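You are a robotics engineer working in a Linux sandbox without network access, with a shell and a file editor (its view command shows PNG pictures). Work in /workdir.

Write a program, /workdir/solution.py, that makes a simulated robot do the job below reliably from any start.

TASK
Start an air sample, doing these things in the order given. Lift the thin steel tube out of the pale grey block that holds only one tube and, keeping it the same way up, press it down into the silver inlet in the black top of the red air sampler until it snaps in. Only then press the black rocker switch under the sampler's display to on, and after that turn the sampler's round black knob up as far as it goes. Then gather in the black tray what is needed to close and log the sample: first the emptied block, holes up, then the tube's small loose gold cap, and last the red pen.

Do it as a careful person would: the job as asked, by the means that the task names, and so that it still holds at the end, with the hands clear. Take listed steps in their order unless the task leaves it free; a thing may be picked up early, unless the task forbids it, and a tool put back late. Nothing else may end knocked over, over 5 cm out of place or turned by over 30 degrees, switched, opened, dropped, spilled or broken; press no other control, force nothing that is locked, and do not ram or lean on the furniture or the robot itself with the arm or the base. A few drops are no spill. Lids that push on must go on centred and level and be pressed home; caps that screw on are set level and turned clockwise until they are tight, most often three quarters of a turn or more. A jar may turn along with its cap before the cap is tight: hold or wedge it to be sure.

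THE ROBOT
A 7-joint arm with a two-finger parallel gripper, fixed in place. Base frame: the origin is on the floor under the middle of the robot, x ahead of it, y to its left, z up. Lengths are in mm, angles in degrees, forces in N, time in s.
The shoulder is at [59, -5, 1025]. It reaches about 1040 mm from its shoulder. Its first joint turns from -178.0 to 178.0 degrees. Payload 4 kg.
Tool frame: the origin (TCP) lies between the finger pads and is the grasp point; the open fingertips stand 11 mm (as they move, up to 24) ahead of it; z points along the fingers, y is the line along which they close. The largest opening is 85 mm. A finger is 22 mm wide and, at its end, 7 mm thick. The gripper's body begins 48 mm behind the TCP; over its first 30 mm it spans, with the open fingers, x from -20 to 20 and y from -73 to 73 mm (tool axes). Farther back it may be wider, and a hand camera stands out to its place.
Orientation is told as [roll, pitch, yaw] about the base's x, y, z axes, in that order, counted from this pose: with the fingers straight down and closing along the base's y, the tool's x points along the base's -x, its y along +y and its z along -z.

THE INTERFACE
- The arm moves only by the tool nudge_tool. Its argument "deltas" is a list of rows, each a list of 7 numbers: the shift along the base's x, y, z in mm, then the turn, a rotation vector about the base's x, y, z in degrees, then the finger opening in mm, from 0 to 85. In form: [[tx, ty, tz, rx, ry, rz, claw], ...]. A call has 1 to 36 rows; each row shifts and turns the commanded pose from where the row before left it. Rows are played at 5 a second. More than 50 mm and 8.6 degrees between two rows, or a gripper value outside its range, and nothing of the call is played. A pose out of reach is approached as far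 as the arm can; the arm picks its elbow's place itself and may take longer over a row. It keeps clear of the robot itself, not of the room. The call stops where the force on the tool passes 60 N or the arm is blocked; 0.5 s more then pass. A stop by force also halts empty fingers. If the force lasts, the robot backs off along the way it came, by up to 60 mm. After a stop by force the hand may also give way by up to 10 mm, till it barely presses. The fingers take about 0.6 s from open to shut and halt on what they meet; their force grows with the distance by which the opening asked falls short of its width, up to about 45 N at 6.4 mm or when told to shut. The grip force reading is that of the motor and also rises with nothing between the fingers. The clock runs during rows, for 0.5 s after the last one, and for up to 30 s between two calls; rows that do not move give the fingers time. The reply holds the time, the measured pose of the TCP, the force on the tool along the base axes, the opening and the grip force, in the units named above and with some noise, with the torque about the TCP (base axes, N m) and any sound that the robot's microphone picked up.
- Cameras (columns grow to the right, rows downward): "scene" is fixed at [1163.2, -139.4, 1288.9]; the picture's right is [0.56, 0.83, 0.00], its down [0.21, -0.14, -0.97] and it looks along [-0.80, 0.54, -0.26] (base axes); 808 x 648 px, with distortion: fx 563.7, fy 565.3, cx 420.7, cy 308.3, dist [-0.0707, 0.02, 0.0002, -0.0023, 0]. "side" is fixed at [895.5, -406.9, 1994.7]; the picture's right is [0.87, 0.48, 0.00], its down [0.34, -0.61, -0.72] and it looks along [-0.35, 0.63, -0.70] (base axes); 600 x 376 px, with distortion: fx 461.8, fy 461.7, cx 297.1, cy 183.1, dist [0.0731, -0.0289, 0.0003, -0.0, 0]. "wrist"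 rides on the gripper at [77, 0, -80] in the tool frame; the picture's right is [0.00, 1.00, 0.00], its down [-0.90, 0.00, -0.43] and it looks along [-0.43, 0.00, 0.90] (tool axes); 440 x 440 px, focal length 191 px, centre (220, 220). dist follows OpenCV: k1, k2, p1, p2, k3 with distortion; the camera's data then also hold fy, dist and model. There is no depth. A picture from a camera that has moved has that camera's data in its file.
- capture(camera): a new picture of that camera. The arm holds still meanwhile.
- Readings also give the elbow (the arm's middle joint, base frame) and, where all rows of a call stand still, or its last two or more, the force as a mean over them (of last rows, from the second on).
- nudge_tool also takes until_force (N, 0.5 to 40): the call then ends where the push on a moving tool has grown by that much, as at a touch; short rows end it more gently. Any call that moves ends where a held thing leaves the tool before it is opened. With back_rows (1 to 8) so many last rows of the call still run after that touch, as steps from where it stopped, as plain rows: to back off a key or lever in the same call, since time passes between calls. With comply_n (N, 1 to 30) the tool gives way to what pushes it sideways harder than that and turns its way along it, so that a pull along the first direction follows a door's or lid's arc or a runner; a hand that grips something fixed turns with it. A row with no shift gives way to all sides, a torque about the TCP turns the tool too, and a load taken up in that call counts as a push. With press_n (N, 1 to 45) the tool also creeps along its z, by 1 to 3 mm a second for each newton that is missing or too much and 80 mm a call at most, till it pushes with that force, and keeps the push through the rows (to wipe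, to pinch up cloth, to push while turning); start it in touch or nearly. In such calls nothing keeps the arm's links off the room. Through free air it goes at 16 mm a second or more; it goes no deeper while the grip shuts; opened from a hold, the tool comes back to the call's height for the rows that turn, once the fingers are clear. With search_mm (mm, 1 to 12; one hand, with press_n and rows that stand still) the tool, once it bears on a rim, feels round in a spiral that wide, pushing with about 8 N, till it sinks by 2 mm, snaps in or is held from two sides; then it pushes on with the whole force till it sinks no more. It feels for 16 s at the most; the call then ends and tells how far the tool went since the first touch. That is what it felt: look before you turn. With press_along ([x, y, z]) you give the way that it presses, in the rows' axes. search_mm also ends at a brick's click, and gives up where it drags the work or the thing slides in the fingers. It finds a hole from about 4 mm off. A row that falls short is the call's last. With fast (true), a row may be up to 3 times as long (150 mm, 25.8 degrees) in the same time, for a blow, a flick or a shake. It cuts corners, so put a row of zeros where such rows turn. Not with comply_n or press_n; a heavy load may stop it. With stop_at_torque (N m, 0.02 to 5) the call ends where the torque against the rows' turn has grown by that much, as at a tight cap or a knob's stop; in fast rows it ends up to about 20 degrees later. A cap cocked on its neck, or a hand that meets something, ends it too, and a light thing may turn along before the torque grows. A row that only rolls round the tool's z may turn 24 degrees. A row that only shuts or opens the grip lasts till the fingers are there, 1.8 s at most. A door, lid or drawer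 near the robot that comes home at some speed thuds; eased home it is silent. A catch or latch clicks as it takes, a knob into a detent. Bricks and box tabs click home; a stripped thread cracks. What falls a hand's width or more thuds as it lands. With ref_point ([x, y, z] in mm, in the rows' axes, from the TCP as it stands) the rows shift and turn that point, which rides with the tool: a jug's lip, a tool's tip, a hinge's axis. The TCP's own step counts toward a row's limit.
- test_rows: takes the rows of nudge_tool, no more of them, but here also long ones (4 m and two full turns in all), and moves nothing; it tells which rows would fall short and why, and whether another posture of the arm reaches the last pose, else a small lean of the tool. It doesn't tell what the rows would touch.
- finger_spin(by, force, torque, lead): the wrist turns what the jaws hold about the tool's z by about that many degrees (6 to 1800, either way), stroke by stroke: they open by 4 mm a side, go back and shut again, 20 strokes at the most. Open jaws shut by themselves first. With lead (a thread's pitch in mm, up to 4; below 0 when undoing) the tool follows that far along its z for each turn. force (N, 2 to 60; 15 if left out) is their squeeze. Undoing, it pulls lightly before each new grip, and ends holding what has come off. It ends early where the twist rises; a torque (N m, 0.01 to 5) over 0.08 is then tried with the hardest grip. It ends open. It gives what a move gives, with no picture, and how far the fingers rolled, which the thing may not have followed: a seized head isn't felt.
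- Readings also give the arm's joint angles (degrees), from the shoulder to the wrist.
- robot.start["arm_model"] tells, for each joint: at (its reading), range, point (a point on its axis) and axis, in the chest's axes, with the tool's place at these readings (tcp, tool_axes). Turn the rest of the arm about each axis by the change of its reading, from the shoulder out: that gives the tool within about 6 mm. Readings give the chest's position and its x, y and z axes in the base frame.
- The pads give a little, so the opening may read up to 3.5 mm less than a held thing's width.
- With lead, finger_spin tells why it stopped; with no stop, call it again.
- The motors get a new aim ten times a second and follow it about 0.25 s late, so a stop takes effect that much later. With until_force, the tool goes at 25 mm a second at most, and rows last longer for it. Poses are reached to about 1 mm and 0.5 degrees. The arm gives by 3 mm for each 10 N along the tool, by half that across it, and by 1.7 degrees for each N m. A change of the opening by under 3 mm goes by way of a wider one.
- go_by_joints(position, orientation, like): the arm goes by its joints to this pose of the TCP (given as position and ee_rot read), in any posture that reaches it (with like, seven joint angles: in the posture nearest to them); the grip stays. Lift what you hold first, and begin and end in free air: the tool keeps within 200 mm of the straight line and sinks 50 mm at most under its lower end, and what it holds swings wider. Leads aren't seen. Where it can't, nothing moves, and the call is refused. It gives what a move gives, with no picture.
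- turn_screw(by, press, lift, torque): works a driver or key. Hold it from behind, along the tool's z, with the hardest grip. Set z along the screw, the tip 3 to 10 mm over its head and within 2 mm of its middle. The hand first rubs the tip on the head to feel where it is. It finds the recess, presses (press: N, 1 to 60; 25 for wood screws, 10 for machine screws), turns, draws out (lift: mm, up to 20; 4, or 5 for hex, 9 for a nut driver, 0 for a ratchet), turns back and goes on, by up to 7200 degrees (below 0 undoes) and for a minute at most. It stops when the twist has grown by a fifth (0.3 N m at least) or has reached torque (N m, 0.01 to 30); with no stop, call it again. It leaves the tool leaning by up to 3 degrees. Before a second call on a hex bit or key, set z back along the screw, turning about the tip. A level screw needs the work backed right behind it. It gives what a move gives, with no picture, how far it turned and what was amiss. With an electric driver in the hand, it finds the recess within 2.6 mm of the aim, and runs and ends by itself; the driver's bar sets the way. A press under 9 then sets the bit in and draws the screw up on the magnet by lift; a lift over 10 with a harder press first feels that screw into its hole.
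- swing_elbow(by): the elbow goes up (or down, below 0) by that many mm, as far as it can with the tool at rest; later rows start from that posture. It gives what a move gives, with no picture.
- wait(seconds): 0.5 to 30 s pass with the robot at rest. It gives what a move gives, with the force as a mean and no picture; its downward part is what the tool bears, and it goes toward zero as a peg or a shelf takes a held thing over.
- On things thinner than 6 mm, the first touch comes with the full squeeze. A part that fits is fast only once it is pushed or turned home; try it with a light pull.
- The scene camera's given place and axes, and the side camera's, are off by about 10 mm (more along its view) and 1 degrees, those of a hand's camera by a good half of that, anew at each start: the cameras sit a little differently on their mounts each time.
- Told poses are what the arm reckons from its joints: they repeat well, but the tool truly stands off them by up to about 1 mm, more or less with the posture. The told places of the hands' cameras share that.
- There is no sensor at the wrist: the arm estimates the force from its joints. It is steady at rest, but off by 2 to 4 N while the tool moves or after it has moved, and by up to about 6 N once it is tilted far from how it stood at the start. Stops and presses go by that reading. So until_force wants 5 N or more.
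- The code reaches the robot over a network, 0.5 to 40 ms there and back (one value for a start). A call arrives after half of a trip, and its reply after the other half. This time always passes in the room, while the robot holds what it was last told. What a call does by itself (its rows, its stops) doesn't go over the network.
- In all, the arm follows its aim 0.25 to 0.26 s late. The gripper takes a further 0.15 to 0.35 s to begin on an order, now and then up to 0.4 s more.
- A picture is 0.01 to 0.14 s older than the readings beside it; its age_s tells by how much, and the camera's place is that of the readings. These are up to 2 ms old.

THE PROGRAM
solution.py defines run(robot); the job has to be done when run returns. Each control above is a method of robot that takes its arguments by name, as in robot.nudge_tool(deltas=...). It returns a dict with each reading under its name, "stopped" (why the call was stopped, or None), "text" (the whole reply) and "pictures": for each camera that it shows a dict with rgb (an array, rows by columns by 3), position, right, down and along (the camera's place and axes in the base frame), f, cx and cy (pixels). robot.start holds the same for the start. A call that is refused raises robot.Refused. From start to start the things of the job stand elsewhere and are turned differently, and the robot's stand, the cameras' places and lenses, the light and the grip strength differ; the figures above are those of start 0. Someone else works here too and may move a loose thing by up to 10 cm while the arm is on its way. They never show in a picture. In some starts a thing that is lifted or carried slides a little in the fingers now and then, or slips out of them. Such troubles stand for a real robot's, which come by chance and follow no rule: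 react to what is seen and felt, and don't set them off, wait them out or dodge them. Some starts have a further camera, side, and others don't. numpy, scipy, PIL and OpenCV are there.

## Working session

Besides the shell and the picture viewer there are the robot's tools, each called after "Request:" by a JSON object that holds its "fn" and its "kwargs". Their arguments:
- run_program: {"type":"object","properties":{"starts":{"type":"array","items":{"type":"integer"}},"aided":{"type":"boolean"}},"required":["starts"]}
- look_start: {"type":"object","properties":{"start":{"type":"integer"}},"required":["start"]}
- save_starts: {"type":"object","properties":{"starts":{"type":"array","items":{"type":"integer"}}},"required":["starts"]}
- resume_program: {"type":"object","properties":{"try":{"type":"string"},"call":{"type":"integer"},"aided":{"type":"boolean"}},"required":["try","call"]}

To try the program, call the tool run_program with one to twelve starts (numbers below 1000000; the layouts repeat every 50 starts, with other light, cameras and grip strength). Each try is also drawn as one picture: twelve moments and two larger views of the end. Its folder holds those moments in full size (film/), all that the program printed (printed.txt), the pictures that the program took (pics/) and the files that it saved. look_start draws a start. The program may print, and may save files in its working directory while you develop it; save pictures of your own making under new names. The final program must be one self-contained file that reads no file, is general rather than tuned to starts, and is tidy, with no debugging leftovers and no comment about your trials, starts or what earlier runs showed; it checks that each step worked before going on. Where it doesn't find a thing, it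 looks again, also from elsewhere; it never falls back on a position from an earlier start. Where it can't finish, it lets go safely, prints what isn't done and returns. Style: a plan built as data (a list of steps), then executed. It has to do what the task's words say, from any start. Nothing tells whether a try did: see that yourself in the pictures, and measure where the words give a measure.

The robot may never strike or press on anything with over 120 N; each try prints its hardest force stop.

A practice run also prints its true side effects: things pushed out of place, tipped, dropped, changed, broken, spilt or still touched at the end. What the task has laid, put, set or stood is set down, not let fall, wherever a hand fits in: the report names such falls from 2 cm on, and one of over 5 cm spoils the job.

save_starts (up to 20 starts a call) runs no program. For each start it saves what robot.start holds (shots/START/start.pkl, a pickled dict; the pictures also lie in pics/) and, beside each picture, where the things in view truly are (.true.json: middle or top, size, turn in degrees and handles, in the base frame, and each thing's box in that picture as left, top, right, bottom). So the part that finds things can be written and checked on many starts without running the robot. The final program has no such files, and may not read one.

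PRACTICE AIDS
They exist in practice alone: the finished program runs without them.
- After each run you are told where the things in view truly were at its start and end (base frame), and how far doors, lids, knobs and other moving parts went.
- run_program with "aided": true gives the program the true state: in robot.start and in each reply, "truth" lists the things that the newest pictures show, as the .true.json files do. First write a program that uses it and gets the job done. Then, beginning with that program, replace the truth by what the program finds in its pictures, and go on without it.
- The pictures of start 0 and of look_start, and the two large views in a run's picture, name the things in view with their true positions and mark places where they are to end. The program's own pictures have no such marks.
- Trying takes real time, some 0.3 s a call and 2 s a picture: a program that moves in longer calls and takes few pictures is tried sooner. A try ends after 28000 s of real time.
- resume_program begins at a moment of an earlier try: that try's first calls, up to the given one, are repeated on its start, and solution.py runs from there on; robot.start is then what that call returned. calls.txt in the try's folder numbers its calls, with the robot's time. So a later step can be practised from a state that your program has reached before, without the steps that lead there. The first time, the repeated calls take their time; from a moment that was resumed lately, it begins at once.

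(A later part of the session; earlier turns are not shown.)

```bash
cd /workdir; ls; wc -l parts/*; cat build.sh; ls dev; ls tries 2>/dev/null | tail -30
```

```text
build.sh
dev
parts
pics
runs
shots
solution.py
start0
   20 parts/00_head.py
  123 parts/10_geo.py
  165 parts/20_cam.py
  204 parts/30_find.py
  135 parts/40_room.py
  196 parts/50_arm.py
  252 parts/60_ways.py
  406 parts/70_job.py
 1501 total
#!/bin/bash
cd /workdir; cat parts/[0-9]*.py > solution.py
[ "$1" = final ] || cat dev/devtail.py >> solution.py
python -m pyflakes solution.py 2>/dev/null; python -c "import ast;ast.parse(open('solution.py').read())"; wc -l solution.py
a.png
b.png
ba.py
base.py
c.png
crop.py
devtail.py
e1.py
e2.py
e3.py
e4.py
e5.py
e6.py
ed.py
f2.png
f3.png
kin.py
lay.py
lib.py
m0.npy
m1.npy
m7.pkl
mk.sh
mock.py
mont.py
multi.py
r.py
reach.py
s0.pkl
showlog.py
summ.py
t.py
t10.py
t11.py
t12.py
t13.py
t14.py
t15.py
t16.py
t17.py
t18.py
t19.py
t2.py
t20.py
t21.py
t22.py
t23.pkl
t23.py
t24.py
t25.py
t26.py
t3.py
t4.py
t5.py
t6.py
t7.py
t8.py
t9.py
tr.sh
vis0.py
x1.py
x2.py
```

```bash
cd /workdir; cat parts/00_head.py parts/10_geo.py parts/20_cam.py
```

```text
"""Start an air sample, then gather the block, the cap and the pen in the tray.

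Lengths are in mm, angles in degrees, forces in N. A pose of a thing is (x, y, z, yaw) in the base frame.
Everything is found with the wrist camera, whose mount is calibrated at the beginning of the job.
"""
import functools
import itertools
from collections import namedtuple

import cv2
import numpy as np
from scipy.ndimage import map_coordinates
from scipy.optimize import least_squares
from scipy.spatial.transform import Rotation


class Trouble(Exception):
    """A step did not go as it should."""


# ---------------------------------------------------------------- geometry

X, Y, Z = np.eye(3)
FINGERS_DOWN = np.diag([-1.0, 1.0, -1.0])


class Tool(namedtuple("Tool", "at axes")):
    """A pose of the tool, or a stack of them: the TCP and the tool's axes as columns."""

    def shifted(self, by):
        return Tool(self.at + by, self.axes)

    def backed(self, distance):
        return self.shifted(-distance * self.axes[..., 2])

    def turned(self, axis, angle, about):
        rotation = turn(axis, angle)
        return Tool(about + rotation @ (self.at - about), rotation @ self.axes)

    def placed(self, pose):
        """From the frame of a thing that stands at a pose to the base frame."""
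        return Tool(place(self.at, pose), turn(Z, pose[3]) @ self.axes)

    def within(self, pose):
        """From the base frame to that of a thing."""
        return Tool(local(self.at, pose), turn(Z, -pose[3]) @ self.axes)

    def carries(self, points):
        return self.at[..., None, :] + points @ np.swapaxes(self.axes, -1, -2)


def unit(v):
    v = np.asarray(v, float)
    return v / np.linalg.norm(v, axis=-1, keepdims=True)


def flat(v):
    return np.asarray(v, float) * [1, 1, 0]


def at_height(p, z):
    return np.array([p[0], p[1], z], float)


def wrap(angle, period=360):
    return (angle + period / 2) % period - period / 2


def heading(angle):
    return np.array([np.cos(np.radians(angle)), np.sin(np.radians(angle)), 0.0])


def bearing(v):
    return np.degrees(np.arctan2(v[1], v[0]))


def turn(axis, angle):
    """Rotation matrix, or a stack of them, about an axis."""
    return Rotation.from_rotvec(np.multiply.outer(angle, axis), degrees=True).as_matrix()


def aim(azimuth, tilt):
    """Tool axes with the fingers tilted from straight down toward an azimuth, camera on that side."""
    return turn(Z, azimuth) @ turn(Y, 180 - tilt) @ turn(Z, 180)


def place(points, pose):
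    """Points of a thing that stands at pose = (x, y, z, yaw), in the base frame."""
    return np.asarray(points, float) @ turn(Z, pose[3]).T + pose[:3]


def local(points, pose):
    return (points - pose[:3]) @ turn(Z, pose[3])


def twist(start, end):
    """The rotation vector that takes one set of axes to another."""
    return Rotation.from_matrix(end @ np.swapaxes(start, -1, -2)).as_rotvec(degrees=True)


def glide(poses, step, angle):
    """The stack of tool poses along straight lines through the given ones, at most step and angle apart."""
    points, axes = [poses[0].at[None]], [poses[0].axes[None]]
    for start, end in zip(poses, poses[1:]):
        shift, spin = end.at - start.at, twist(start.axes, end.axes)
        count = int(max(np.linalg.norm(shift) / step, np.linalg.norm(spin) / angle)) + 1
        shares = np.arange(1, count + 1) / count
        points.append(start.at + np.outer(shares, shift))
        axes.append(turn(spin, shares) @ start.axes)
    return Tool(np.vstack(points), np.vstack(axes))


def fingertip(opening):
    """How far the fingertips stand ahead of the TCP."""
    return np.sqrt(57.15 ** 2 - (opening / 2 - 5.7) ** 2) - 32.85


def outline(corners, spacing, margin=0.12):
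    """Samples along a flat convex polygon: rows of (point, direction along it, direction inward)."""
    corners = np.asarray(corners, float)
    rows = []
    for a, b in zip(corners, np.roll(corners, -1, 0)):
        along, inward = unit(b - a), corners.mean(0) - a
        inward = unit(inward - along * (inward @ along))
        count = max(2, round(np.linalg.norm(b - a) / spacing))
        rows += [(a + (b - a) * share, along, inward) for share in np.linspace(margin, 1 - margin, count)]
    return np.array(rows)


def rectangle(half_x, half_y, z, x=0.0):
    return [[x - half_x, -half_y, z], [x + half_x, -half_y, z], [x + half_x, half_y, z], [x - half_x, half_y, z]]


def hexagon(across_flats, z):
    return [heading(angle) * across_flats / np.sqrt(3) + Z * z for angle in range(0, 360, 60)]


def placed_edges(edges, pose):
    moved = edges @ turn(Z, pose[3]).T
    moved[:, 0] += pose[:3]
    return moved


# ---------------------------------------------------------------- the hand and its camera

CAMERA_AT = np.array([77.0, 0.0, -80.0])
CAMERA_AXES = turn(Y, -25.5) @ turn(Z, 90)


def finger_parts(opening):
    """Convex pieces that hold the fingers and their links, each as the corners of its two faces in the tool frame."""
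    tip, inner = fingertip(opening), opening / 2
    knuckle = (62 + opening / 12, -64 - opening / 4)
    profiles = [(11, [(inner, tip), (inner + 7.5, tip), (inner + 14, tip - 32), (inner + 14, tip - 38), (inner, tip - 38)]),
                (15, [(inner, tip - 38), (inner + 14, tip - 38), (inner + 30, tip - 46), knuckle, (42, -100), (20, -100)]),
                (20, [(inner, tip - 52), (inner + 15, tip - 52), (24, -85), (5, -85)])]
    return [np.array([[[x, side * y, z] for y, z in profile] for x in (-half, half)]) for half, profile in profiles for side in (-1, 1)]


def corners_of(box):
    return np.array(list(itertools.product(*np.transpose(box))), float)


def sample(image, pixels):
    return map_coordinates(image, [pixels[..., 1] - 0.5, pixels[..., 0] - 0.5], order=1, mode="nearest")


class View:
    """A picture of the wrist camera, with the camera's place corrected by the mount's error."""

    def __init__(self, picture, opening, mount):
        self.colour = cv2.GaussianBlur(picture["rgb"].astype(np.float32), (0, 0), 0.7)
        self.grey = self.colour.mean(2)
        red, green, blue = np.moveaxis(self.colour, 2, 0)
        self.redness = red - np.maximum(green, blue)
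        self.goldness = np.minimum(red, green) - blue
        self.focal, self.centre = picture["f"], np.array([picture["cx"], picture["cy"]])
        told = np.column_stack([picture["right"], picture["down"], picture["along"]])
        self.told_eye, self.told_axes = np.array(picture["position"], float), Rotation.from_matrix(told).as_matrix()
        self.tool_axes = self.told_axes @ CAMERA_AXES.T
        self.tcp = self.told_eye - self.tool_axes @ CAMERA_AT
        self.opening = opening
        self.remount(mount)
        self.mask_hand()

    def remount(self, mount):
        self.eye = self.told_eye + self.told_axes @ mount[:3]
        self.axes = self.told_axes @ Rotation.from_rotvec(mount[3:6], degrees=True).as_matrix()

    def from_tool(self, points):
        return points @ self.tool_axes.T + self.tcp

    def project(self, points):
        seen = (points - self.eye) @ self.axes
        return seen[..., :2] / np.maximum(seen[..., 2:], 1.0) * self.focal + self.centre

    def rays(self, pixels):
        plane = (np.asarray(pixels, float) - self.centre) / self.focal
        return unit(np.concatenate([plane, np.ones_like(plane[..., :1])], -1)) @ self.axes.T

    def on_level(self, pixels, z):
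        rays = self.rays(pixels)
        return self.eye + rays * (z - self.eye[2]) / np.minimum(rays[..., 2:], -1e-3)

    def mask_hand(self):
        """Mark the pixels that the hand does not hide as free."""
        hidden = np.zeros(self.grey.shape, np.uint8)
        for points in [*finger_parts(self.opening), corners_of([[-30, -45, -110], [24, 45, -50]])]:
            pixels = self.project(self.from_tool(points.reshape(-1, 3)))
            cv2.fillConvexPoly(hidden, cv2.convexHull(np.clip(pixels, -5000, 5000).astype(np.int32)), 1)
        hidden[[0, -1]] = hidden[:, [0, -1]] = 1
        self.free = 1 - cv2.dilate(hidden, np.ones((3, 3), np.uint8)).astype(np.float32)

    def shows(self, pixels):
        return sample(self.free, pixels) > 0.99

    def across(self, edges):
        """Pixels of edge samples, and the directions in the picture from their dark to their bright side."""
        pixels = self.project(edges[..., 0, :])
        along = self.project(edges[..., 0, :] + 0.2 * edges[..., 1, :]) - pixels
        normal = along[..., ::-1] * [1, -1] / (np.linalg.norm(along, axis=-1, keepdims=True) + 1e-9)
        bright = self.project(edges[..., 0, :] + 0.2 * edges[..., 2, :]) - pixels
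        return pixels, normal * np.sign(np.sum(bright * normal, -1, keepdims=True))

    def trace(self, image, edges, reach):
        """The steepest rise of the image within reach pixels of each edge sample: place, direction, height."""
        pixels, normal = self.across(edges)
        offsets = np.arange(-reach - 1, reach + 1.01, 0.25)
        profile = sample(image, pixels[:, None] + offsets[:, None] * normal[:, None])
        rise = profile[:, 4:] - profile[:, :-4]
        best = np.argmax(rise[:, 2:-2], 1) + 2
        before, peak, after = np.take_along_axis(rise, best[:, None] + [-2, 0, 2], 1).T
        shift = offsets[2:-2][best] + 0.5 * np.clip(0.5 * (before - after) / np.minimum(before - 2 * peak + after, -1e-6), -1, 1)
        return pixels + shift[:, None] * normal, normal, peak


def pad_edges(opening):
    """Edges of the pale strips on the sides of the finger pads, in the tool frame."""
    near, far, tip = opening / 2 + 1.42, opening / 2 + 6.61, fingertip(opening) - 3.08
    strip = np.array([[11, near, tip], [11, far, tip], [11, far, tip - 33.93], [11, near, tip - 33.93]])
    return np.vstack([outline(strip * [1, side, 1], 3, margin=0.25) for side in (-1, 1)])


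def pads_seen(view):
    edges = pad_edges(view.opening) @ view.tool_axes.T
    edges[:, 0] += view.tcp
    return edges


def shared_features(views):
    """Pairs of views with the pixels of the features that both show."""
    sift = cv2.SIFT_create(1500, contrastThreshold=0.01, enable_precise_upscale=True)
    found = []
    for view in views:
        mask = cv2.erode(view.free.astype(np.uint8), np.ones((13, 13), np.uint8))
        points, looks = sift.detectAndCompute((255 * (view.grey / 255) ** 0.6).astype(np.uint8), mask)
        if len(points) > 20:
            found.append((view, np.array([point.pt for point in points]) + 0.5, looks))
    for (a, pixels_a, looks_a), (b, pixels_b, looks_b) in itertools.combinations(found, 2):
        pairs = [(best.queryIdx, best.trainIdx) for best, second in cv2.BFMatcher().knnMatch(looks_a, looks_b, k=2)
                 if best.distance < 0.75 * second.distance]
        if len(pairs) >= 8 and np.linalg.norm(a.eye - b.eye) > 30:
            first, second = np.transpose(pairs)
            yield a, b, pixels_a[first], pixels_b[second]


def ray_gap(a, b, pixels_a, pixels_b):
    """By how many pixels the two rays to each shared feature miss each other."""
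    base, rays_a, rays_b = unit(b.eye - a.eye), a.rays(pixels_a), b.rays(pixels_b)
    plane_a, plane_b = np.cross(base, rays_a), np.cross(base, rays_b)
    return a.focal * np.sum(plane_a * rays_b, 1) / np.sqrt(np.sum(plane_a ** 2 + plane_b ** 2, 1))


def calibrate(views):
    """The mount's error (shift and turn in camera axes), from the pads and from features seen twice."""
    def remount(mount):
        for view in views:
            view.remount(mount)

    steps = np.arange(-18.0, 18.1)
    shifts = np.array(list(itertools.product(steps, steps, steps)))
    remount(np.zeros(6))
    edges = pads_seen(views[0])
    normal = views[0].across(edges)[1]
    down, right = np.gradient(cv2.GaussianBlur(np.mean([np.log(view.grey + 10) for view in views], 0), (0, 0), 1.0))
    column, row = np.moveaxis(views[0].project(edges[:, 0] - (shifts @ views[0].told_axes.T)[:, None]).astype(int), -1, 0)
    rise = right[row, column] * normal[:, 0] + down[row, column] * normal[:, 1]
    mount = np.r_[shifts[np.argmax(np.clip(rise, -0.05, 0.12).mean(1))], 0, 0, 0]
    remount(mount)
    for view in views:
        view.mask_hand()
    features = list(shared_features(views))
    for reach, slack in ((2.5, 8), (1.5, 2), (1.5, 1)):
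        remount(mount)
        pads = [(view, pads_seen(view), *view.trace(view.grey, pads_seen(view), reach)) for view in views]
        fits = [np.abs(ray_gap(*pair)) < slack for pair in features]

        def errors(guess):
            remount(guess)
            return np.concatenate(
                [np.sum((view.project(edges[:, 0]) - pixels) * normal, 1)[peak > 2] for view, edges, pixels, normal, peak in pads]
                + [ray_gap(*pair)[fit] for pair, fit in zip(features, fits)] + [guess[3:] * 0.3])

        mount = least_squares(errors, mount, loss="cauchy", f_scale=slack / 4).x
    remount(mount)
    return mount
```

```bash
cd /workdir; cat parts/30_find.py
```

```text
# ---------------------------------------------------------------- the things, and finding them

BENCH = 852.0
SAMPLER_HALF = np.array([99.2, 69.7])
INLET = np.array([0.0, 0.0, 346.0])
DISPLAY = np.array([0.0, -70.3, 234.0])
ROCKER = np.array([-50.0, -69.7, 174.0])
KNOB = np.array([40.5, -69.7, 174.0])
FACE = turn(X, 90)
KNOB_WIDTH, KNOB_HEIGHT, KNOB_TRAVEL = 34.0, 17.3, 180.0
HOLES = np.array([-42.0, 0.0, 42.0])
TRAY_HALF, TRAY_FLOOR = (127.5, 92.7), 4.0
TUBE_LENGTH, TUBE_WIDTH, NUT_WIDTH = 95.0, 6.0, 16.5
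TUBE_FOOT = np.array([HOLES[0], 0.0, 6.0])

# edges: rows of (point, along, toward the bright side, side from which it shows) in the thing's frame;
# channel and contrast: the picture in which they show, and how strongly; share: how many of them have to match;
# cell, step and period: the grid of places and turns that is scanned.
Shape = namedtuple("Shape", "edges channel contrast share cell step period")


def edges_of(corners, spacing, margin=0.12, bright=1, seen_from=0, lean=0.0):
    """Edges of a level polygon, bright inside (1) or outside (-1), seen from within (-1), without (1) or above (0)."""
    point, along, inward = np.moveaxis(outline(corners, spacing, margin), 1, 0)
    return np.stack([point, along, bright * (inward + lean * Z), -seen_from * inward + (seen_from == 0) * Z], 1)


def silhouette(half_y, height):
    """The far upper and the near lower edges of the block."""
    return np.vstack([edges_of(rectangle(65, half_y, height), 14, seen_from=-1), edges_of(rectangle(65, half_y, 0), 28, seen_from=1)])


def red_band():
    """The lower and the upper edges of the sampler's red case."""
    return np.vstack([edges_of(rectangle(*SAMPLER_HALF, z), 20, 0.18, bright, 1, 3.0) for z, bright in ((127.5, 1), (291.7, -1))])


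HOLE_EDGES = np.vstack([edges_of(rectangle(6.3, 6.3, 30, x), 9, 0.35, -1) for x in HOLES])
DISPLAY_EDGES = edges_of(rectangle(64.5, 20.5, 0), 8, bright=-1) @ FACE.T + np.outer([1, 0, 0, 0], DISPLAY)
TRAY_EDGES = np.vstack([edges_of(rectangle(*TRAY_HALF, 50), 25, 0.2, -1, -1), edges_of(rectangle(126.5, 91.5, 0), 25, 0.2, -1, 1)])
SHAPES = {
    "sampler": Shape(red_band(), "redness", 0.7, 0.65, 8, 7.5, 180),
    "face": Shape(np.vstack([red_band(), DISPLAY_EDGES]), "redness", 0.7, 0.65, 4, 7.5, 360),
    "inlet": Shape(edges_of(hexagon(NUT_WIDTH, INLET[2]), 5, 0.3), "grey", 0.6, 0.78, 2, 15, 60),
    "block": Shape(np.vstack([silhouette(21, 30), HOLE_EDGES]), "grey", 0.5, 0.8, 4, 6, 180),
    "tipped block": Shape(silhouette(15, 42), "grey", 0.5, 0.8, 4, 6, 180),
    "upturned block": Shape(silhouette(21, 30), "grey", 0.5, 0.85, 4, 6, 180),
    "cap": Shape(edges_of(hexagon(12, 12), 5, 0.3), "goldness", 0.35, 0.74, 3, 30, 60),
    "glaring cap": Shape(edges_of(hexagon(12, 12), 5, 0.3), "grey", 0.8, 0.74, 2, 15, 60),
    "pen": Shape(edges_of(rectangle(40.9, 4.9, 6), 9, 0.2), "redness", 0.4, 0.79, 3, 6, 180),
    "fallen tube": Shape(edges_of(rectangle(TUBE_LENGTH / 2, 3.2, 4), 9, 0.2), "grey", 0.4, 0.75, 3, 4, 180),
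    "tray": Shape(TRAY_EDGES, "grey", 0.4, 0.73, 8, 6, 180),
}


def scan(views, shape, centre, span, count):
    """The poses within span of a centre at which the shape's edges stand out most in the views."""
    half, rim = int(span / shape.cell), int(np.linalg.norm(shape.edges[:, 0, :2], axis=1).max() / shape.cell) + 3
    steps = np.arange(-half - rim, half + rim + 1) * shape.cell
    grid = np.stack(np.meshgrid(steps + centre[0], steps + centre[1], [BENCH], indexing="ij"), -1)[:, :, 0]
    yaws = np.arange(0, shape.period, shape.step)
    total, number = np.zeros((2, len(yaws), 2 * half + 1, 2 * half + 1), np.float32)

    def window(level, offset):
        i, j = np.round(offset[:2] / shape.cell).astype(int) + rim
        return level[i:i + 2 * half + 1, j:j + 2 * half + 1]

    for view, z in itertools.product(views, np.unique(shape.edges[:, 0, 2])):
        pixels = view.project(grid + Z * z)
        level, shown = sample(getattr(view, shape.channel), pixels), view.shows(pixels)
        scale = (sample(view.grey, pixels) + 6) * np.float32(shape.contrast / 2)
        to_eye = np.moveaxis(view.eye - window(grid, 0 * Z), -1, 0).astype(np.float32)
        for k, yaw in enumerate(yaws):
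            for point, _, bright, facing in shape.edges[shape.edges[:, 0, 2] == z] @ turn(Z, yaw).T:
                light, dark = point + np.outer([1, -1], unit(flat(bright))) * shape.cell
                seen = window(shown, light) & window(shown, dark)
                if facing[2] == 0:
                    seen &= to_eye[0] * np.float32(facing[0]) + to_eye[1] * np.float32(facing[1]) > point @ facing
                rise = (window(level, light) - window(level, dark)) / (window(scale, light) + window(scale, dark))
                total[k] += np.clip(rise, -1, 1) * seen
                number[k] += seen
    total /= number + 0.3 * len(shape.edges)
    for _ in range(count):
        k, i, j = np.unravel_index(np.argmax(total), total.shape)
        yield np.r_[grid[i + rim, j + rim], yaws[k]]
        total[:, max(i - rim // 2, 0):i + rim // 2 + 1, max(j - rim // 2, 0):j + rim // 2 + 1] = -np.inf


def fit(views, shape, first, level_known=True):
    """Draw a pose onto the edges in the views. Returns it, the share of its edges that match, and their number."""
    free, change = np.array([1, 1, not level_known, 1]), np.zeros(4)
    for reach in (1.3 * shape.cell, 0.6 * shape.cell, 0):
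        traced, wanted = [], 0
        for view in views:
            edges = placed_edges(shape.edges, first + free * change)
            per_mm = view.focal / np.linalg.norm(view.eye - edges[:, 0].mean(0))
            pixels, normal, peak = view.trace(getattr(view, shape.channel), edges, max(1.5, round(reach * per_mm)))
            seen = view.shows(pixels) & (np.sum(unit(view.eye - edges[:, 0]) * edges[:, 3], 1) > 0.02)
            found = seen & (peak > 0.15 * shape.contrast * (sample(view.grey, pixels) + 6))
            traced.append((view, shape.edges[found, 0], pixels[found], normal[found] / max(per_mm, 1)))
            wanted += seen.sum()

        def errors(guess):
            return np.concatenate([np.sum((view.project(place(points, first + free * guess)) - pixels) * normal, 1)
                                   for view, points, pixels, normal in traced] + [guess * [0.02, 0.02, 0.1, 0.01]])

        result = least_squares(errors, change, loss="cauchy", f_scale=0.5 + reach / 8)
        change = result.x
    matched = np.sum(np.abs(result.fun[:-4]) < 1.5)
    return first + free * change, matched / max(wanted, 1), matched


def rod_contrast(views, start, end, radius):
    """How strongly a thin rod between two points stands out from what lies on both sides of it."""
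    line, contrasts = np.linspace(start, end, 15), []
    for view in views:
        aside = np.cross(unit(start - view.eye), unit(end - start))
        pixels = view.project(line[:, None] + np.outer([-2.3, 2.3, -0.7, -0.35, 0, 0.35, 0.7], unit(aside) * radius))
        level = np.log(sample(view.grey, pixels[view.shows(pixels).all(1)]) + 6)
        if len(level) > 7 and np.linalg.norm(aside) > 0.25:
            sides, rod = level[:, :2], level[:, 2:]
            contrasts.append(np.median(np.maximum(rod.max(1) - sides.max(1), sides.min(1) - rod.min(1))))
    return np.mean(contrasts) if contrasts else 0.0


def tube_contrast(views, foot):
    return rod_contrast(views, foot + Z * 30, foot + Z * 92, 3.2)


def display_evidence(views, sampler):
    """Above 0 where the views show a display on the sampler's face, below 0 where they show plain red there."""
    points = place(DISPLAY + np.outer(np.linspace(-50, 50, 11), X), sampler)
    evidence = 0.0
    for view in views:
        pixels = view.project(points)
        red = sample(view.redness, pixels) > 0.4 * (sample(view.grey, pixels) + 6)
        squareness = unit(view.eye - points[5]) @ heading(sampler[3] - 90)
        evidence += max(squareness, 0) * np.sum((1 - 2 * red) * view.shows(pixels))
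    return evidence


def gold_evidence(views, point):
    """Above 0 where the views show gold at a point."""
    pixels = [(view, view.project(point[None])) for view in views]
    return max([(sample(view.goldness, at) / (sample(view.grey, at) + 6))[0] - 0.15 for view, at in pixels if view.shows(at)], default=-1)


def hole_evidence(views, pose, middle, normal):
    """Above 0 where the views show holes in a face of the block, below 0 where they show it plain."""
    points = place(middle + np.outer([*HOLES, *(HOLES + 14), *(HOLES - 14)], X), pose)
    evidence = 0.0
    for view in views:
        pixels, squareness = view.project(points), unit(view.eye - points[1]) @ turn(Z, pose[3]) @ normal
        if squareness > 0.25 and view.shows(pixels).all():
            level = sample(view.grey, pixels) + 6
            evidence += squareness * (0.88 - level[:3].mean() / level[3:].mean())
    return evidence


# For things whose outline is the same when turned round: the evidence that a pose is the right way round.
LANDMARKS = {
    "sampler": display_evidence,
    "block": lambda views, pose: tube_contrast(views, place(TUBE_FOOT, pose)),
    "pen": lambda views, pose: rod_contrast(views, place([76, 0, 5], pose), place([88, 0, 5], pose), 3.5),
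    "fallen tube": lambda views, pose: gold_evidence(views, place([-41, 0, 7], pose)),
    "tipped block": lambda views, pose: hole_evidence(views, pose, [0, -15, 21], -Y) - hole_evidence(views, pose, [0, 15, 21], Y),
    "upturned block": lambda views, pose: -hole_evidence(views, pose, [0, 0, 30], Z),
}
BLOCKS = ("block", "tipped block", "upturned block")
# Things as they may lie after a fall; in a wide search they count only where their landmark shows.
FALLEN = ("fallen tube", *BLOCKS[1:])


def spot(views, name, near, span, tray=None):
    """The pose of a thing that the views show within span of a place, on the bench or in the tray, or None."""
    shape, landmark, wide = SHAPES[name], LANDMARKS.get(name), span > 50
    fits = []
    for first in scan(views, shape, near, span, 4 if wide else 1):
        raised = tray is not None and name != "tray" and np.all(np.abs(local(first[:3], tray)[:2]) < TRAY_HALF)
        fits.append(fit(views, shape, first + [0, 0, TRAY_FLOOR * raised, 0], level_known=name != "inlet"))
    for pose, share, matched in sorted(fits, key=lambda found: -found[2] * found[1] ** 2):
        if share > shape.share and matched > 0.35 * len(shape.edges):
            if landmark:
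                pose = max(pose, pose + [0, 0, 0, 180], key=lambda turned: landmark(views, turned))
            if not (wide and name in FALLEN) or landmark(views, pose) > 0.02:
                return pose
    return None


def pointer_angle(view, sampler):
    """How far the white pointer on the knob is turned clockwise from straight up, or None if it does not show."""
    steps = np.arange(-17, 17.1, 0.25)
    spots = np.array([[x, y, KNOB_HEIGHT] for x in steps for y in steps if np.hypot(x, y) < 17])
    pixels = view.project(place(spots @ FACE.T + KNOB, sampler))
    pale = (sample(view.colour.min(2), pixels) - sample(np.maximum(view.redness, 0), pixels)) * view.shows(pixels)
    weights = np.maximum(pale - (pale.max() + np.median(pale)) / 2, 0)
    middle = np.average(spots[:, :2], 0, weights + 1e-9)
    spreads, directions = np.linalg.eigh(np.cov(spots[:, :2].T, aweights=weights + 1e-9))
    along = directions[:, 1] * np.sign(directions[:, 1] @ middle)
    if spreads[1] < 4 * spreads[0] or along @ middle < 3:
        return None
    return wrap(-bearing(along)) + 90
```

```bash
cd /workdir; cat parts/40_room.py parts/50_arm.py
```

```text
# ---------------------------------------------------------------- keeping clear

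SHOULDER = np.array([60.0, 0.0, 1025.0])
UPPER_ARM, FOREARM, HAND = 420.8, 314.3, 309.4
LEGS, FOOT_RADIUS = (80, 200, 320), 90.0

# part: (the thing it belongs to, upright prisms as (x, y, half x, half y, corner radius, bottom, top) in its frame)
SOLIDS = {
    "stand": ("robot", [(60, 0, 60, 60, 60, 700, 1075), (-58, 160, 30, 30, 30, 700, 1500), (-13, 177, 55, 95, 20, 1495, 1570)]),
    "body": ("sampler", [(0, 0, 99.2, 70.5, 24, 98, 340)]),
    "knob": ("sampler", [(40, -78, 17, 9, 0, 157, 191)]),
    "rocker": ("sampler", [(-50, -76, 12, 8, 0, 154, 194)]),
    "legs": ("sampler", [(*heading(leg)[:2] * radius, 12, 12, 12, 82 - radius, 106 - radius) for leg in LEGS for radius in (90, 68, 46)]),
    "seated tube": ("sampler", [(0, 0, 6, 6, 6, 340, 441)]),
    "tube": ("block", [(HOLES[0], 0, 6, 6, 6, 6, 101)]),
    "fallen tube": ("fallen tube", [(0, 0, 48, 5, 0, 0, 10)]),
    "block": ("block", [(0, 0, 65, 21, 0, 0, 30)]),
    "tipped block": ("tipped block", [(0, 0, 65, 15, 0, 0, 42)]),
    "upturned block": ("upturned block", [(0, 0, 65, 21, 0, 0, 30)]),
    "cap": ("cap", [(0, 0, 6.5, 6.5, 6.5, 0, 12)]),
    "pen": ("pen", [(21.6, 0, 71, 6, 0, 0, 10)]),
    "tray": ("tray", [(0, side * 90, 128, 3, 0, 0, 50) for side in (-1, 1)] + [(side * 125, 0, 3, 93, 0, 0, 50) for side in (-1, 1)]),
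}
# Above each height over the bench, how far from the robot the room is taken to be free; the last three hold only
# once the sampler has been found.
HEADROOM = [(0, 470), (380, 790), (0, 630), (70, 680), (110, 745)]
# How far to each side of the line from the robot to a thing the bench is taken to be free of other tall things.
ELBOW_ROOM = {"sampler": 300, "tray": 190, "fallen tube": 200, "cap": 160, "pen": 160, **dict.fromkeys(BLOCKS, 260)}

# A piece of a planned path: tool poses, the fingers' opening, the least clearance, the parts that may be
# touched, and points (tool frame) of what is held.
Stretch = namedtuple("Stretch", "poses opening margin touching load", defaults=(2.0, (), ()))
TRANSIT = 18.0


def box_points(box, spacing):
    """Points along the twelve edges of a box."""
    lines = [np.linspace(low, high, int(abs(high - low) / spacing) + 2) for low, high in np.transpose(box)]
    points = np.array(list(itertools.product(*lines)))
    return points[(np.isclose(points, box[0]) | np.isclose(points, box[1])).sum(1) >= 2]


def box_of(name):
    x, y, half_x, half_y, _, bottom, top = SOLIDS[name][1][0]
    return np.array([[x - half_x, y - half_y, bottom], [x + half_x, y + half_y, top]])


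@functools.lru_cache(maxsize=None)
def hand_spheres(opening):
    """Spheres (x, y, z, radius) in the tool frame that stand for the hand, from the fingertips to the wrist."""
    faces = [face for part in finger_parts(opening)[:4] for face in (*part, part.mean(0))]
    fingers = [[*point, 0] for face in faces for point in outline(face, 10, 0)[:, 0]]
    fittings = [[[-53, -16, -126], [-30, 16, -88]], [[62, -15, -122], [97, 15, -78]], [[30, -45, -170], [78, 45, -142]]]
    camera = [[*point, 3] for box in fittings for point in box_points(box, 22)]
    return np.unique(fingers + camera + [[0, 0, z, 42] for z in range(-105, -290, -23)] + [[0, 0, -HAND, 64]], axis=0)


def elbow_place(wrist, swivel):
    """Where the elbow is for a place of the wrist, swung by an angle from its highest place."""
    distance = np.linalg.norm(wrist - SHOULDER, axis=-1, keepdims=True)
    out = (wrist - SHOULDER) / distance
    along = (UPPER_ARM ** 2 - FOREARM ** 2 + distance ** 2) / (2 * distance)
    up = unit(Z - out * out[..., 2:])
    aside = up * np.cos(np.radians(swivel)) + np.cross(out, up) * np.sin(np.radians(swivel))
    return SHOULDER + out * along + aside * np.sqrt(np.maximum(UPPER_ARM ** 2 - along ** 2, 1))


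def ease(tool):
    """How far within the arm's reach tool poses are: 0 at the limit, 1 with room to spare."""
    wrist = tool.backed(HAND).at
    distance = np.linalg.norm(wrist - SHOULDER, axis=-1)
    straight = np.max([np.sum(unit(wrist - elbow_place(wrist, swivel)) * tool.axes[..., 2], -1) for swivel in (-35, 0, 35)], 0)
    bend = np.degrees(np.arccos(np.clip(straight, -1, 1)))
    return np.minimum(np.min([(726 - distance) / 80, (distance - 255) / 60, (113 - bend) / 25], 0), 1)


class Room:
    """The poses of the things as last seen, and the free space between them."""

    def __init__(self, things=(), absent=("seated tube",)):
        self.things, self.absent = dict(things, robot=np.zeros(4)), absent

    def free_space(self, points):
        """How deep points lie in the space near the robot, on the way to a thing of the job or high above the bench."""
        xs, ys, heights = np.moveaxis(points - at_height(SHOULDER, BENCH), -1, 0)
        radii = np.hypot(xs, ys)
        depths = [np.minimum(heights - height, radius - radii) for height, radius in HEADROOM[:5 if "sampler" in self.things else 2]]
        for name in self.things.keys() & ELBOW_ROOM:
            line = flat(self.things[name][:3] - SHOULDER)
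            along = unit(line)
            reached = np.clip(xs * along[0] + ys * along[1], 0, line @ along - ELBOW_ROOM[name] / 5)
            depths.append(ELBOW_ROOM[name] - np.hypot(xs - reached * along[0], ys - reached * along[1]))
        return np.minimum(np.max(depths, 0), heights)

    def clearance(self, points, radii, touching=()):
        """The least gap between spheres and the room, for each set of them."""
        gaps = self.free_space(points)
        for part, (owner, prisms) in SOLIDS.items():
            if owner not in self.things or part in touching or part in self.absent:
                continue
            inside = local(points, self.things[owner])
            reach = max(np.hypot(x, y) + np.hypot(half_x, half_y) for x, y, half_x, half_y, *_ in prisms) + 30 + radii
            near = (np.hypot(inside[..., 0], inside[..., 1]) < reach) & (inside[..., 2] < max(p[-1] for p in prisms) + 30 + radii)
            xs, ys, zs = inside[near].T
            for x, y, half_x, half_y, corner, bottom, top in prisms:
                dx, dy = np.abs(xs - x) - half_x + corner, np.abs(ys - y) - half_y + corner
                level = np.hypot(np.maximum(dx, 0), np.maximum(dy, 0)) + np.minimum(np.maximum(dx, dy), 0) - corner
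                upright = np.maximum(bottom - zs, zs - top)
                gap = np.hypot(np.maximum(level, 0), np.maximum(upright, 0)) + np.minimum(np.maximum(level, upright), 0)
                gaps[near] = np.minimum(gaps[near], gap)
        return (gaps - radii).min(-1)

    def hand_gaps(self, tool, stretch):
        spheres = hand_spheres(round(stretch.opening))
        if len(stretch.load):
            spheres = np.vstack([spheres, np.column_stack([stretch.load, np.zeros(len(stretch.load))])])
        return self.clearance(tool.carries(spheres[:, :3]), spheres[:, 3], stretch.touching)

    def admits(self, start, stretches):
        """A quick test of a path with the hand alone."""
        paths = []
        for stretch in stretches:
            paths.append(glide([start, *stretch.poses], 20, 8))
            start = stretch.poses[-1]
        return (all(ease(path).min() > 0 for path in paths)
                and all(roomy(self.hand_gaps(path, stretch), stretch.margin) for path, stretch in zip(paths, stretches)))


def roomy(gaps, margin):
    """Whether a path keeps its margin; it may begin and end closer to things, if it gets clear of them."""
    ramp = 1.5 * np.arange(len(gaps)) - 1
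    wanted = np.min([np.full(len(gaps), margin), gaps[0] + ramp, max(gaps[-1], min(margin, 6) + 1) + ramp[::-1]], 0)
    return bool(np.all(gaps >= wanted))


# ---------------------------------------------------------------- the arm

class Chain:
    """The arm's kinematics, to rehearse moves before they are made."""

    def __init__(self, start):
        model, chest = start["arm_model"], np.array(start["chest position"])
        self.rest, self.limits = np.array(model["at"]), np.array(model["range"]) + [3, -3]
        self.pivots, self.hinges = np.array(model["point"]) + chest, unit(model["axis"])
        self.tool = Tool(np.array(model["tcp"]) + chest, Rotation.from_matrix(np.transpose(model["tool_axes"])).as_matrix())
        self.cross = np.cross(np.eye(3), self.hinges[:, None])

    def forward(self, joints):
        """The tool's pose, and the joints' pivots and hinges, for one posture or a stack of them."""
        angles = np.radians(joints - self.rest)[..., None, None]
        steps = np.eye(3) + np.sin(angles) * self.cross + (1 - np.cos(angles)) * (self.cross @ self.cross)
        links = np.diff(np.vstack([self.pivots, self.tool.at]), axis=0)
        turned = np.stack(list(itertools.accumulate(np.moveaxis(steps, -3, 0), np.matmul)), -3)
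        spans = (turned @ links[..., None])[..., 0]
        ends = self.pivots[0] + np.cumsum(spans, -2)
        return Tool(ends[..., -1, :], turned[..., -1, :, :] @ self.tool.axes), ends - spans, (turned @ self.hinges[..., None])[..., 0]

    def follow(self, joints, path, rounds=2):
        """The postures along a stack of tool poses, with the least joint motion, or None where the arm can't follow."""
        postures = []
        for at, axes in zip(*path):
            before = joints
            for _ in range(rounds):
                tool, pivots, hinges = self.forward(joints)
                error = np.r_[(at - tool.at) / 1000, np.cross(tool.axes.T, axes.T).sum(0) / 2]
                jacobian = np.hstack([np.cross(hinges, tool.at - pivots) / 1000, hinges])
                joints = joints + np.degrees(jacobian @ np.linalg.solve(jacobian.T @ jacobian + 1e-5 * np.eye(6), error))
            beyond = np.maximum(self.limits[:, 0] - joints, joints - self.limits[:, 1])
            nearing = np.abs(joints - self.limits.mean(1)) > np.abs(before - self.limits.mean(1)) + 0.5
            if np.abs(error).max() > 0.004 or np.abs(joints - before).max() > 15 or np.any((beyond > 3) | (beyond > 0) & nearing):
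                return None
            postures.append(joints)
        return np.array(postures)

    def postures(self, tool):
        """Postures that put the tool at a pose, those with a high elbow first."""
        def variants(axes):
            first, middle, last = Rotation.from_matrix(axes).as_euler("ZYZ", degrees=True)
            return wrap(np.array([[first, middle, last], [first + 180, -middle, last + 180]]))

        wrist = tool.backed(HAND).at
        for swivel in (0, 20, -20, 40, -40):
            elbow = elbow_place(wrist, swivel)
            upper, fore = unit(elbow - SHOULDER), unit(wrist - elbow)
            hinge = unit(np.cross(upper, fore))
            shoulder = min(variants(np.column_stack([np.cross(hinge, upper), hinge, upper])), key=lambda angles: abs(angles[2]))
            wrists = variants(np.array([np.cross(hinge, fore), hinge, fore]) @ tool.axes @ turn(Z, 180))
            for angles in sorted(wrists, key=lambda angles: abs(angles[0]) + abs(angles[2])):
                guess = np.r_[shoulder * [1, 1, -1], np.degrees(np.arccos(upper @ fore)), angles * [-1, 1, -1]]
                found = self.follow(guess, Tool(tool.at[None], tool.axes[None]), 4)
                if found is not None and self.allows(found[0]):
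                    yield found[0]

    def allows(self, joints):
        return np.all((joints > self.limits[:, 0]) & (joints < self.limits[:, 1]))

    def gaps(self, room, postures, stretch):
        """The clearance of the hand and of the links in each posture."""
        tool, pivots, _ = self.forward(postures)
        shares = np.linspace(0.45, 2, 12)[:, None]
        shoulder, elbow, wrist = (pivots[:, None, joint] for joint in (1, 3, 5))
        links = shoulder + np.minimum(shares, 1) * (elbow - shoulder) + np.maximum(shares - 1, 0) * (wrist - elbow)
        return np.minimum(room.hand_gaps(tool, stretch), room.clearance(links, 55.0))

    def rehearse(self, room, joints, stretches):
        """The posture at the end of a path, or None if the arm can't follow it or comes too close to something."""
        for stretch in stretches:
            postures = self.follow(joints, glide([self.forward(joints)[0], *stretch.poses], 14, 4))
            if postures is None or not roomy(self.gaps(room, postures, stretch), stretch.margin):
                return None
            joints = postures[-1]
        return joints

    def route(self, room, start, goal, opening, random):
        """Postures through which the joints can go straight from one posture to another, or None."""
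        stretch = Stretch((), opening)

        def clear(a, b):
            return roomy(self.gaps(room, np.linspace(a, b, int(np.abs((b - a) * [3, 3, 2, 2, 1, 1, 0.5]).max() / 4) + 2), stretch), TRANSIT)

        if clear(start, goal):
            return [goal]
        trees = [[[start]], [[goal]]]
        for side in [0, 1] * 70:
            branch = trees[side][random.integers(len(trees[side])) * random.integers(2)]
            upright = [0, -18 * np.sign(branch[-1][1]), 0, -5, 0, 0, 0]
            via = branch[-1] + random.normal(upright, [12, 12, 8, 15, 15, 20, 10])
            if not (self.allows(via) and self.gaps(room, via[None], stretch)[0] > TRANSIT and clear(branch[-1], via)):
                continue
            trees[side].append(branch + [via])
            for other in trees[1 - side][:-4:-1]:
                if clear(via, other[-1]):
                    whole = branch + [via] + other[::-1]
                    return (whole[::-1] if side else whole)[1:]
        return None


class Arm:
    """The robot's arm, with the pose that it was last told and its last readings."""

    def __init__(self, robot, room):
        self.robot, self.room, self.chain = robot, room, Chain(robot.start)
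        self.random = np.random.default_rng(0)
        self.opening, self.sounds = 85.0, []
        self.note(robot.start)
        self.told = self.tool

    def note(self, reply):
        self.tool = Tool(np.array(reply["position"], float),
                         Rotation.from_euler("xyz", reply["ee_rot"], degrees=True).as_matrix() @ FINGERS_DOWN)
        self.joints, self.width, self.stopped = np.array(reply["joint angles"], float), reply["width"], reply["stopped"]
        self.sounds += [line for line in reply["text"].splitlines() if line.startswith("heard")]

    def heard(self, sound):
        return any(sound in line for line in self.sounds)

    def rows(self, poses, step, angle):
        path = glide([self.told, *poses], step, angle)
        shifts, spins = np.diff(path.at, axis=0), twist(path.axes[:-1], path.axes[1:])
        return np.column_stack([shifts, spins, np.full(len(shifts), self.opening)]).tolist()

    def move(self, *poses, step=35, angle=7, **limits):
        """Move through poses. With a limit on force or torque, tell whether that ended the move."""
        rows = self.rows(poses, step, angle)
        for first in range(0, len(rows), 36):
            self.note(self.robot.nudge_tool(deltas=rows[first:first + 36], **limits))
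            if self.stopped:
                break
        short = np.linalg.norm(self.tool.at - poses[-1].at) > 12 or np.linalg.norm(twist(self.tool.axes, poses[-1].axes)) > 6
        self.told = self.tool if self.stopped or short else poses[-1]
        if limits and self.stopped and "as was asked" in self.stopped:
            return True
        if self.stopped or short:
            raise Trouble(self.stopped or "the arm fell short of its goal")
        return False

    def grip(self, opening):
        """Open or shut the fingers, and return the width at which they halt."""
        self.opening = float(opening)
        self.note(self.robot.nudge_tool(deltas=[[0, 0, 0, 0, 0, 0, self.opening]] * 2))
        if self.stopped:
            self.told = self.tool
        return self.width

    def can(self, stretches, joints=None):
        return self.chain.rehearse(self.room, self.joints if joints is None else joints, stretches) is not None

    def in_reach(self, poses):
        rows = self.rows(poses, 1000, 60)
        return len(rows) > 36 or "fall short" not in self.robot.test_rows(deltas=rows)["text"]

    def swing(self, route):
        """Go by the joints through postures, in pieces so short that the way between them is known."""
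        for goal in route:
            pieces = int(np.abs(goal - self.joints)[:6].max() / 30) + 1
            for joints in np.linspace(self.joints, goal, pieces + 1)[1:]:
                tool = self.chain.forward(joints)[0]
                angles = Rotation.from_matrix(tool.axes @ FINGERS_DOWN).as_euler("xyz", degrees=True)
                try:
                    self.note(self.robot.go_by_joints(position=tool.at.tolist(), orientation=angles.tolist(), like=joints.tolist()))
                except self.robot.Refused:
                    return False
                self.told = self.tool if self.stopped else tool
                if self.stopped:
                    raise Trouble(self.stopped)
                if np.abs(self.joints - joints).max() > 20:
                    return False
        return True

    def postures_for(self, room, start, stretches):
        """Postures with the tool at a pose, from which the arm can follow a path."""
        there = Stretch((), stretches[0].opening if stretches else self.opening)
        if room.admits(start, stretches) and room.hand_gaps(start, there) > 8:
            for joints in self.chain.postures(start):
                if self.chain.gaps(room, joints[None], there)[0] > 8 and self.chain.rehearse(room, joints, stretches) is not None:
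                    yield joints

    def go(self, start, stretches=()):
        """Take the empty hand to a pose, in a posture from which it can follow a path. Tell whether it got there."""
        transit = Stretch([start], self.opening, TRANSIT)
        if self.room.admits(start, stretches) and self.can([transit, *stretches]) and self.in_reach([start]):
            self.move(start)
            if self.can(stretches):
                return True
        for joints in itertools.islice(self.postures_for(self.room, start, stretches), 3):
            route = self.chain.route(self.room, self.joints, joints, self.opening, self.random)
            if route and self.swing(route) and self.can(stretches):
                return True
        return False
```

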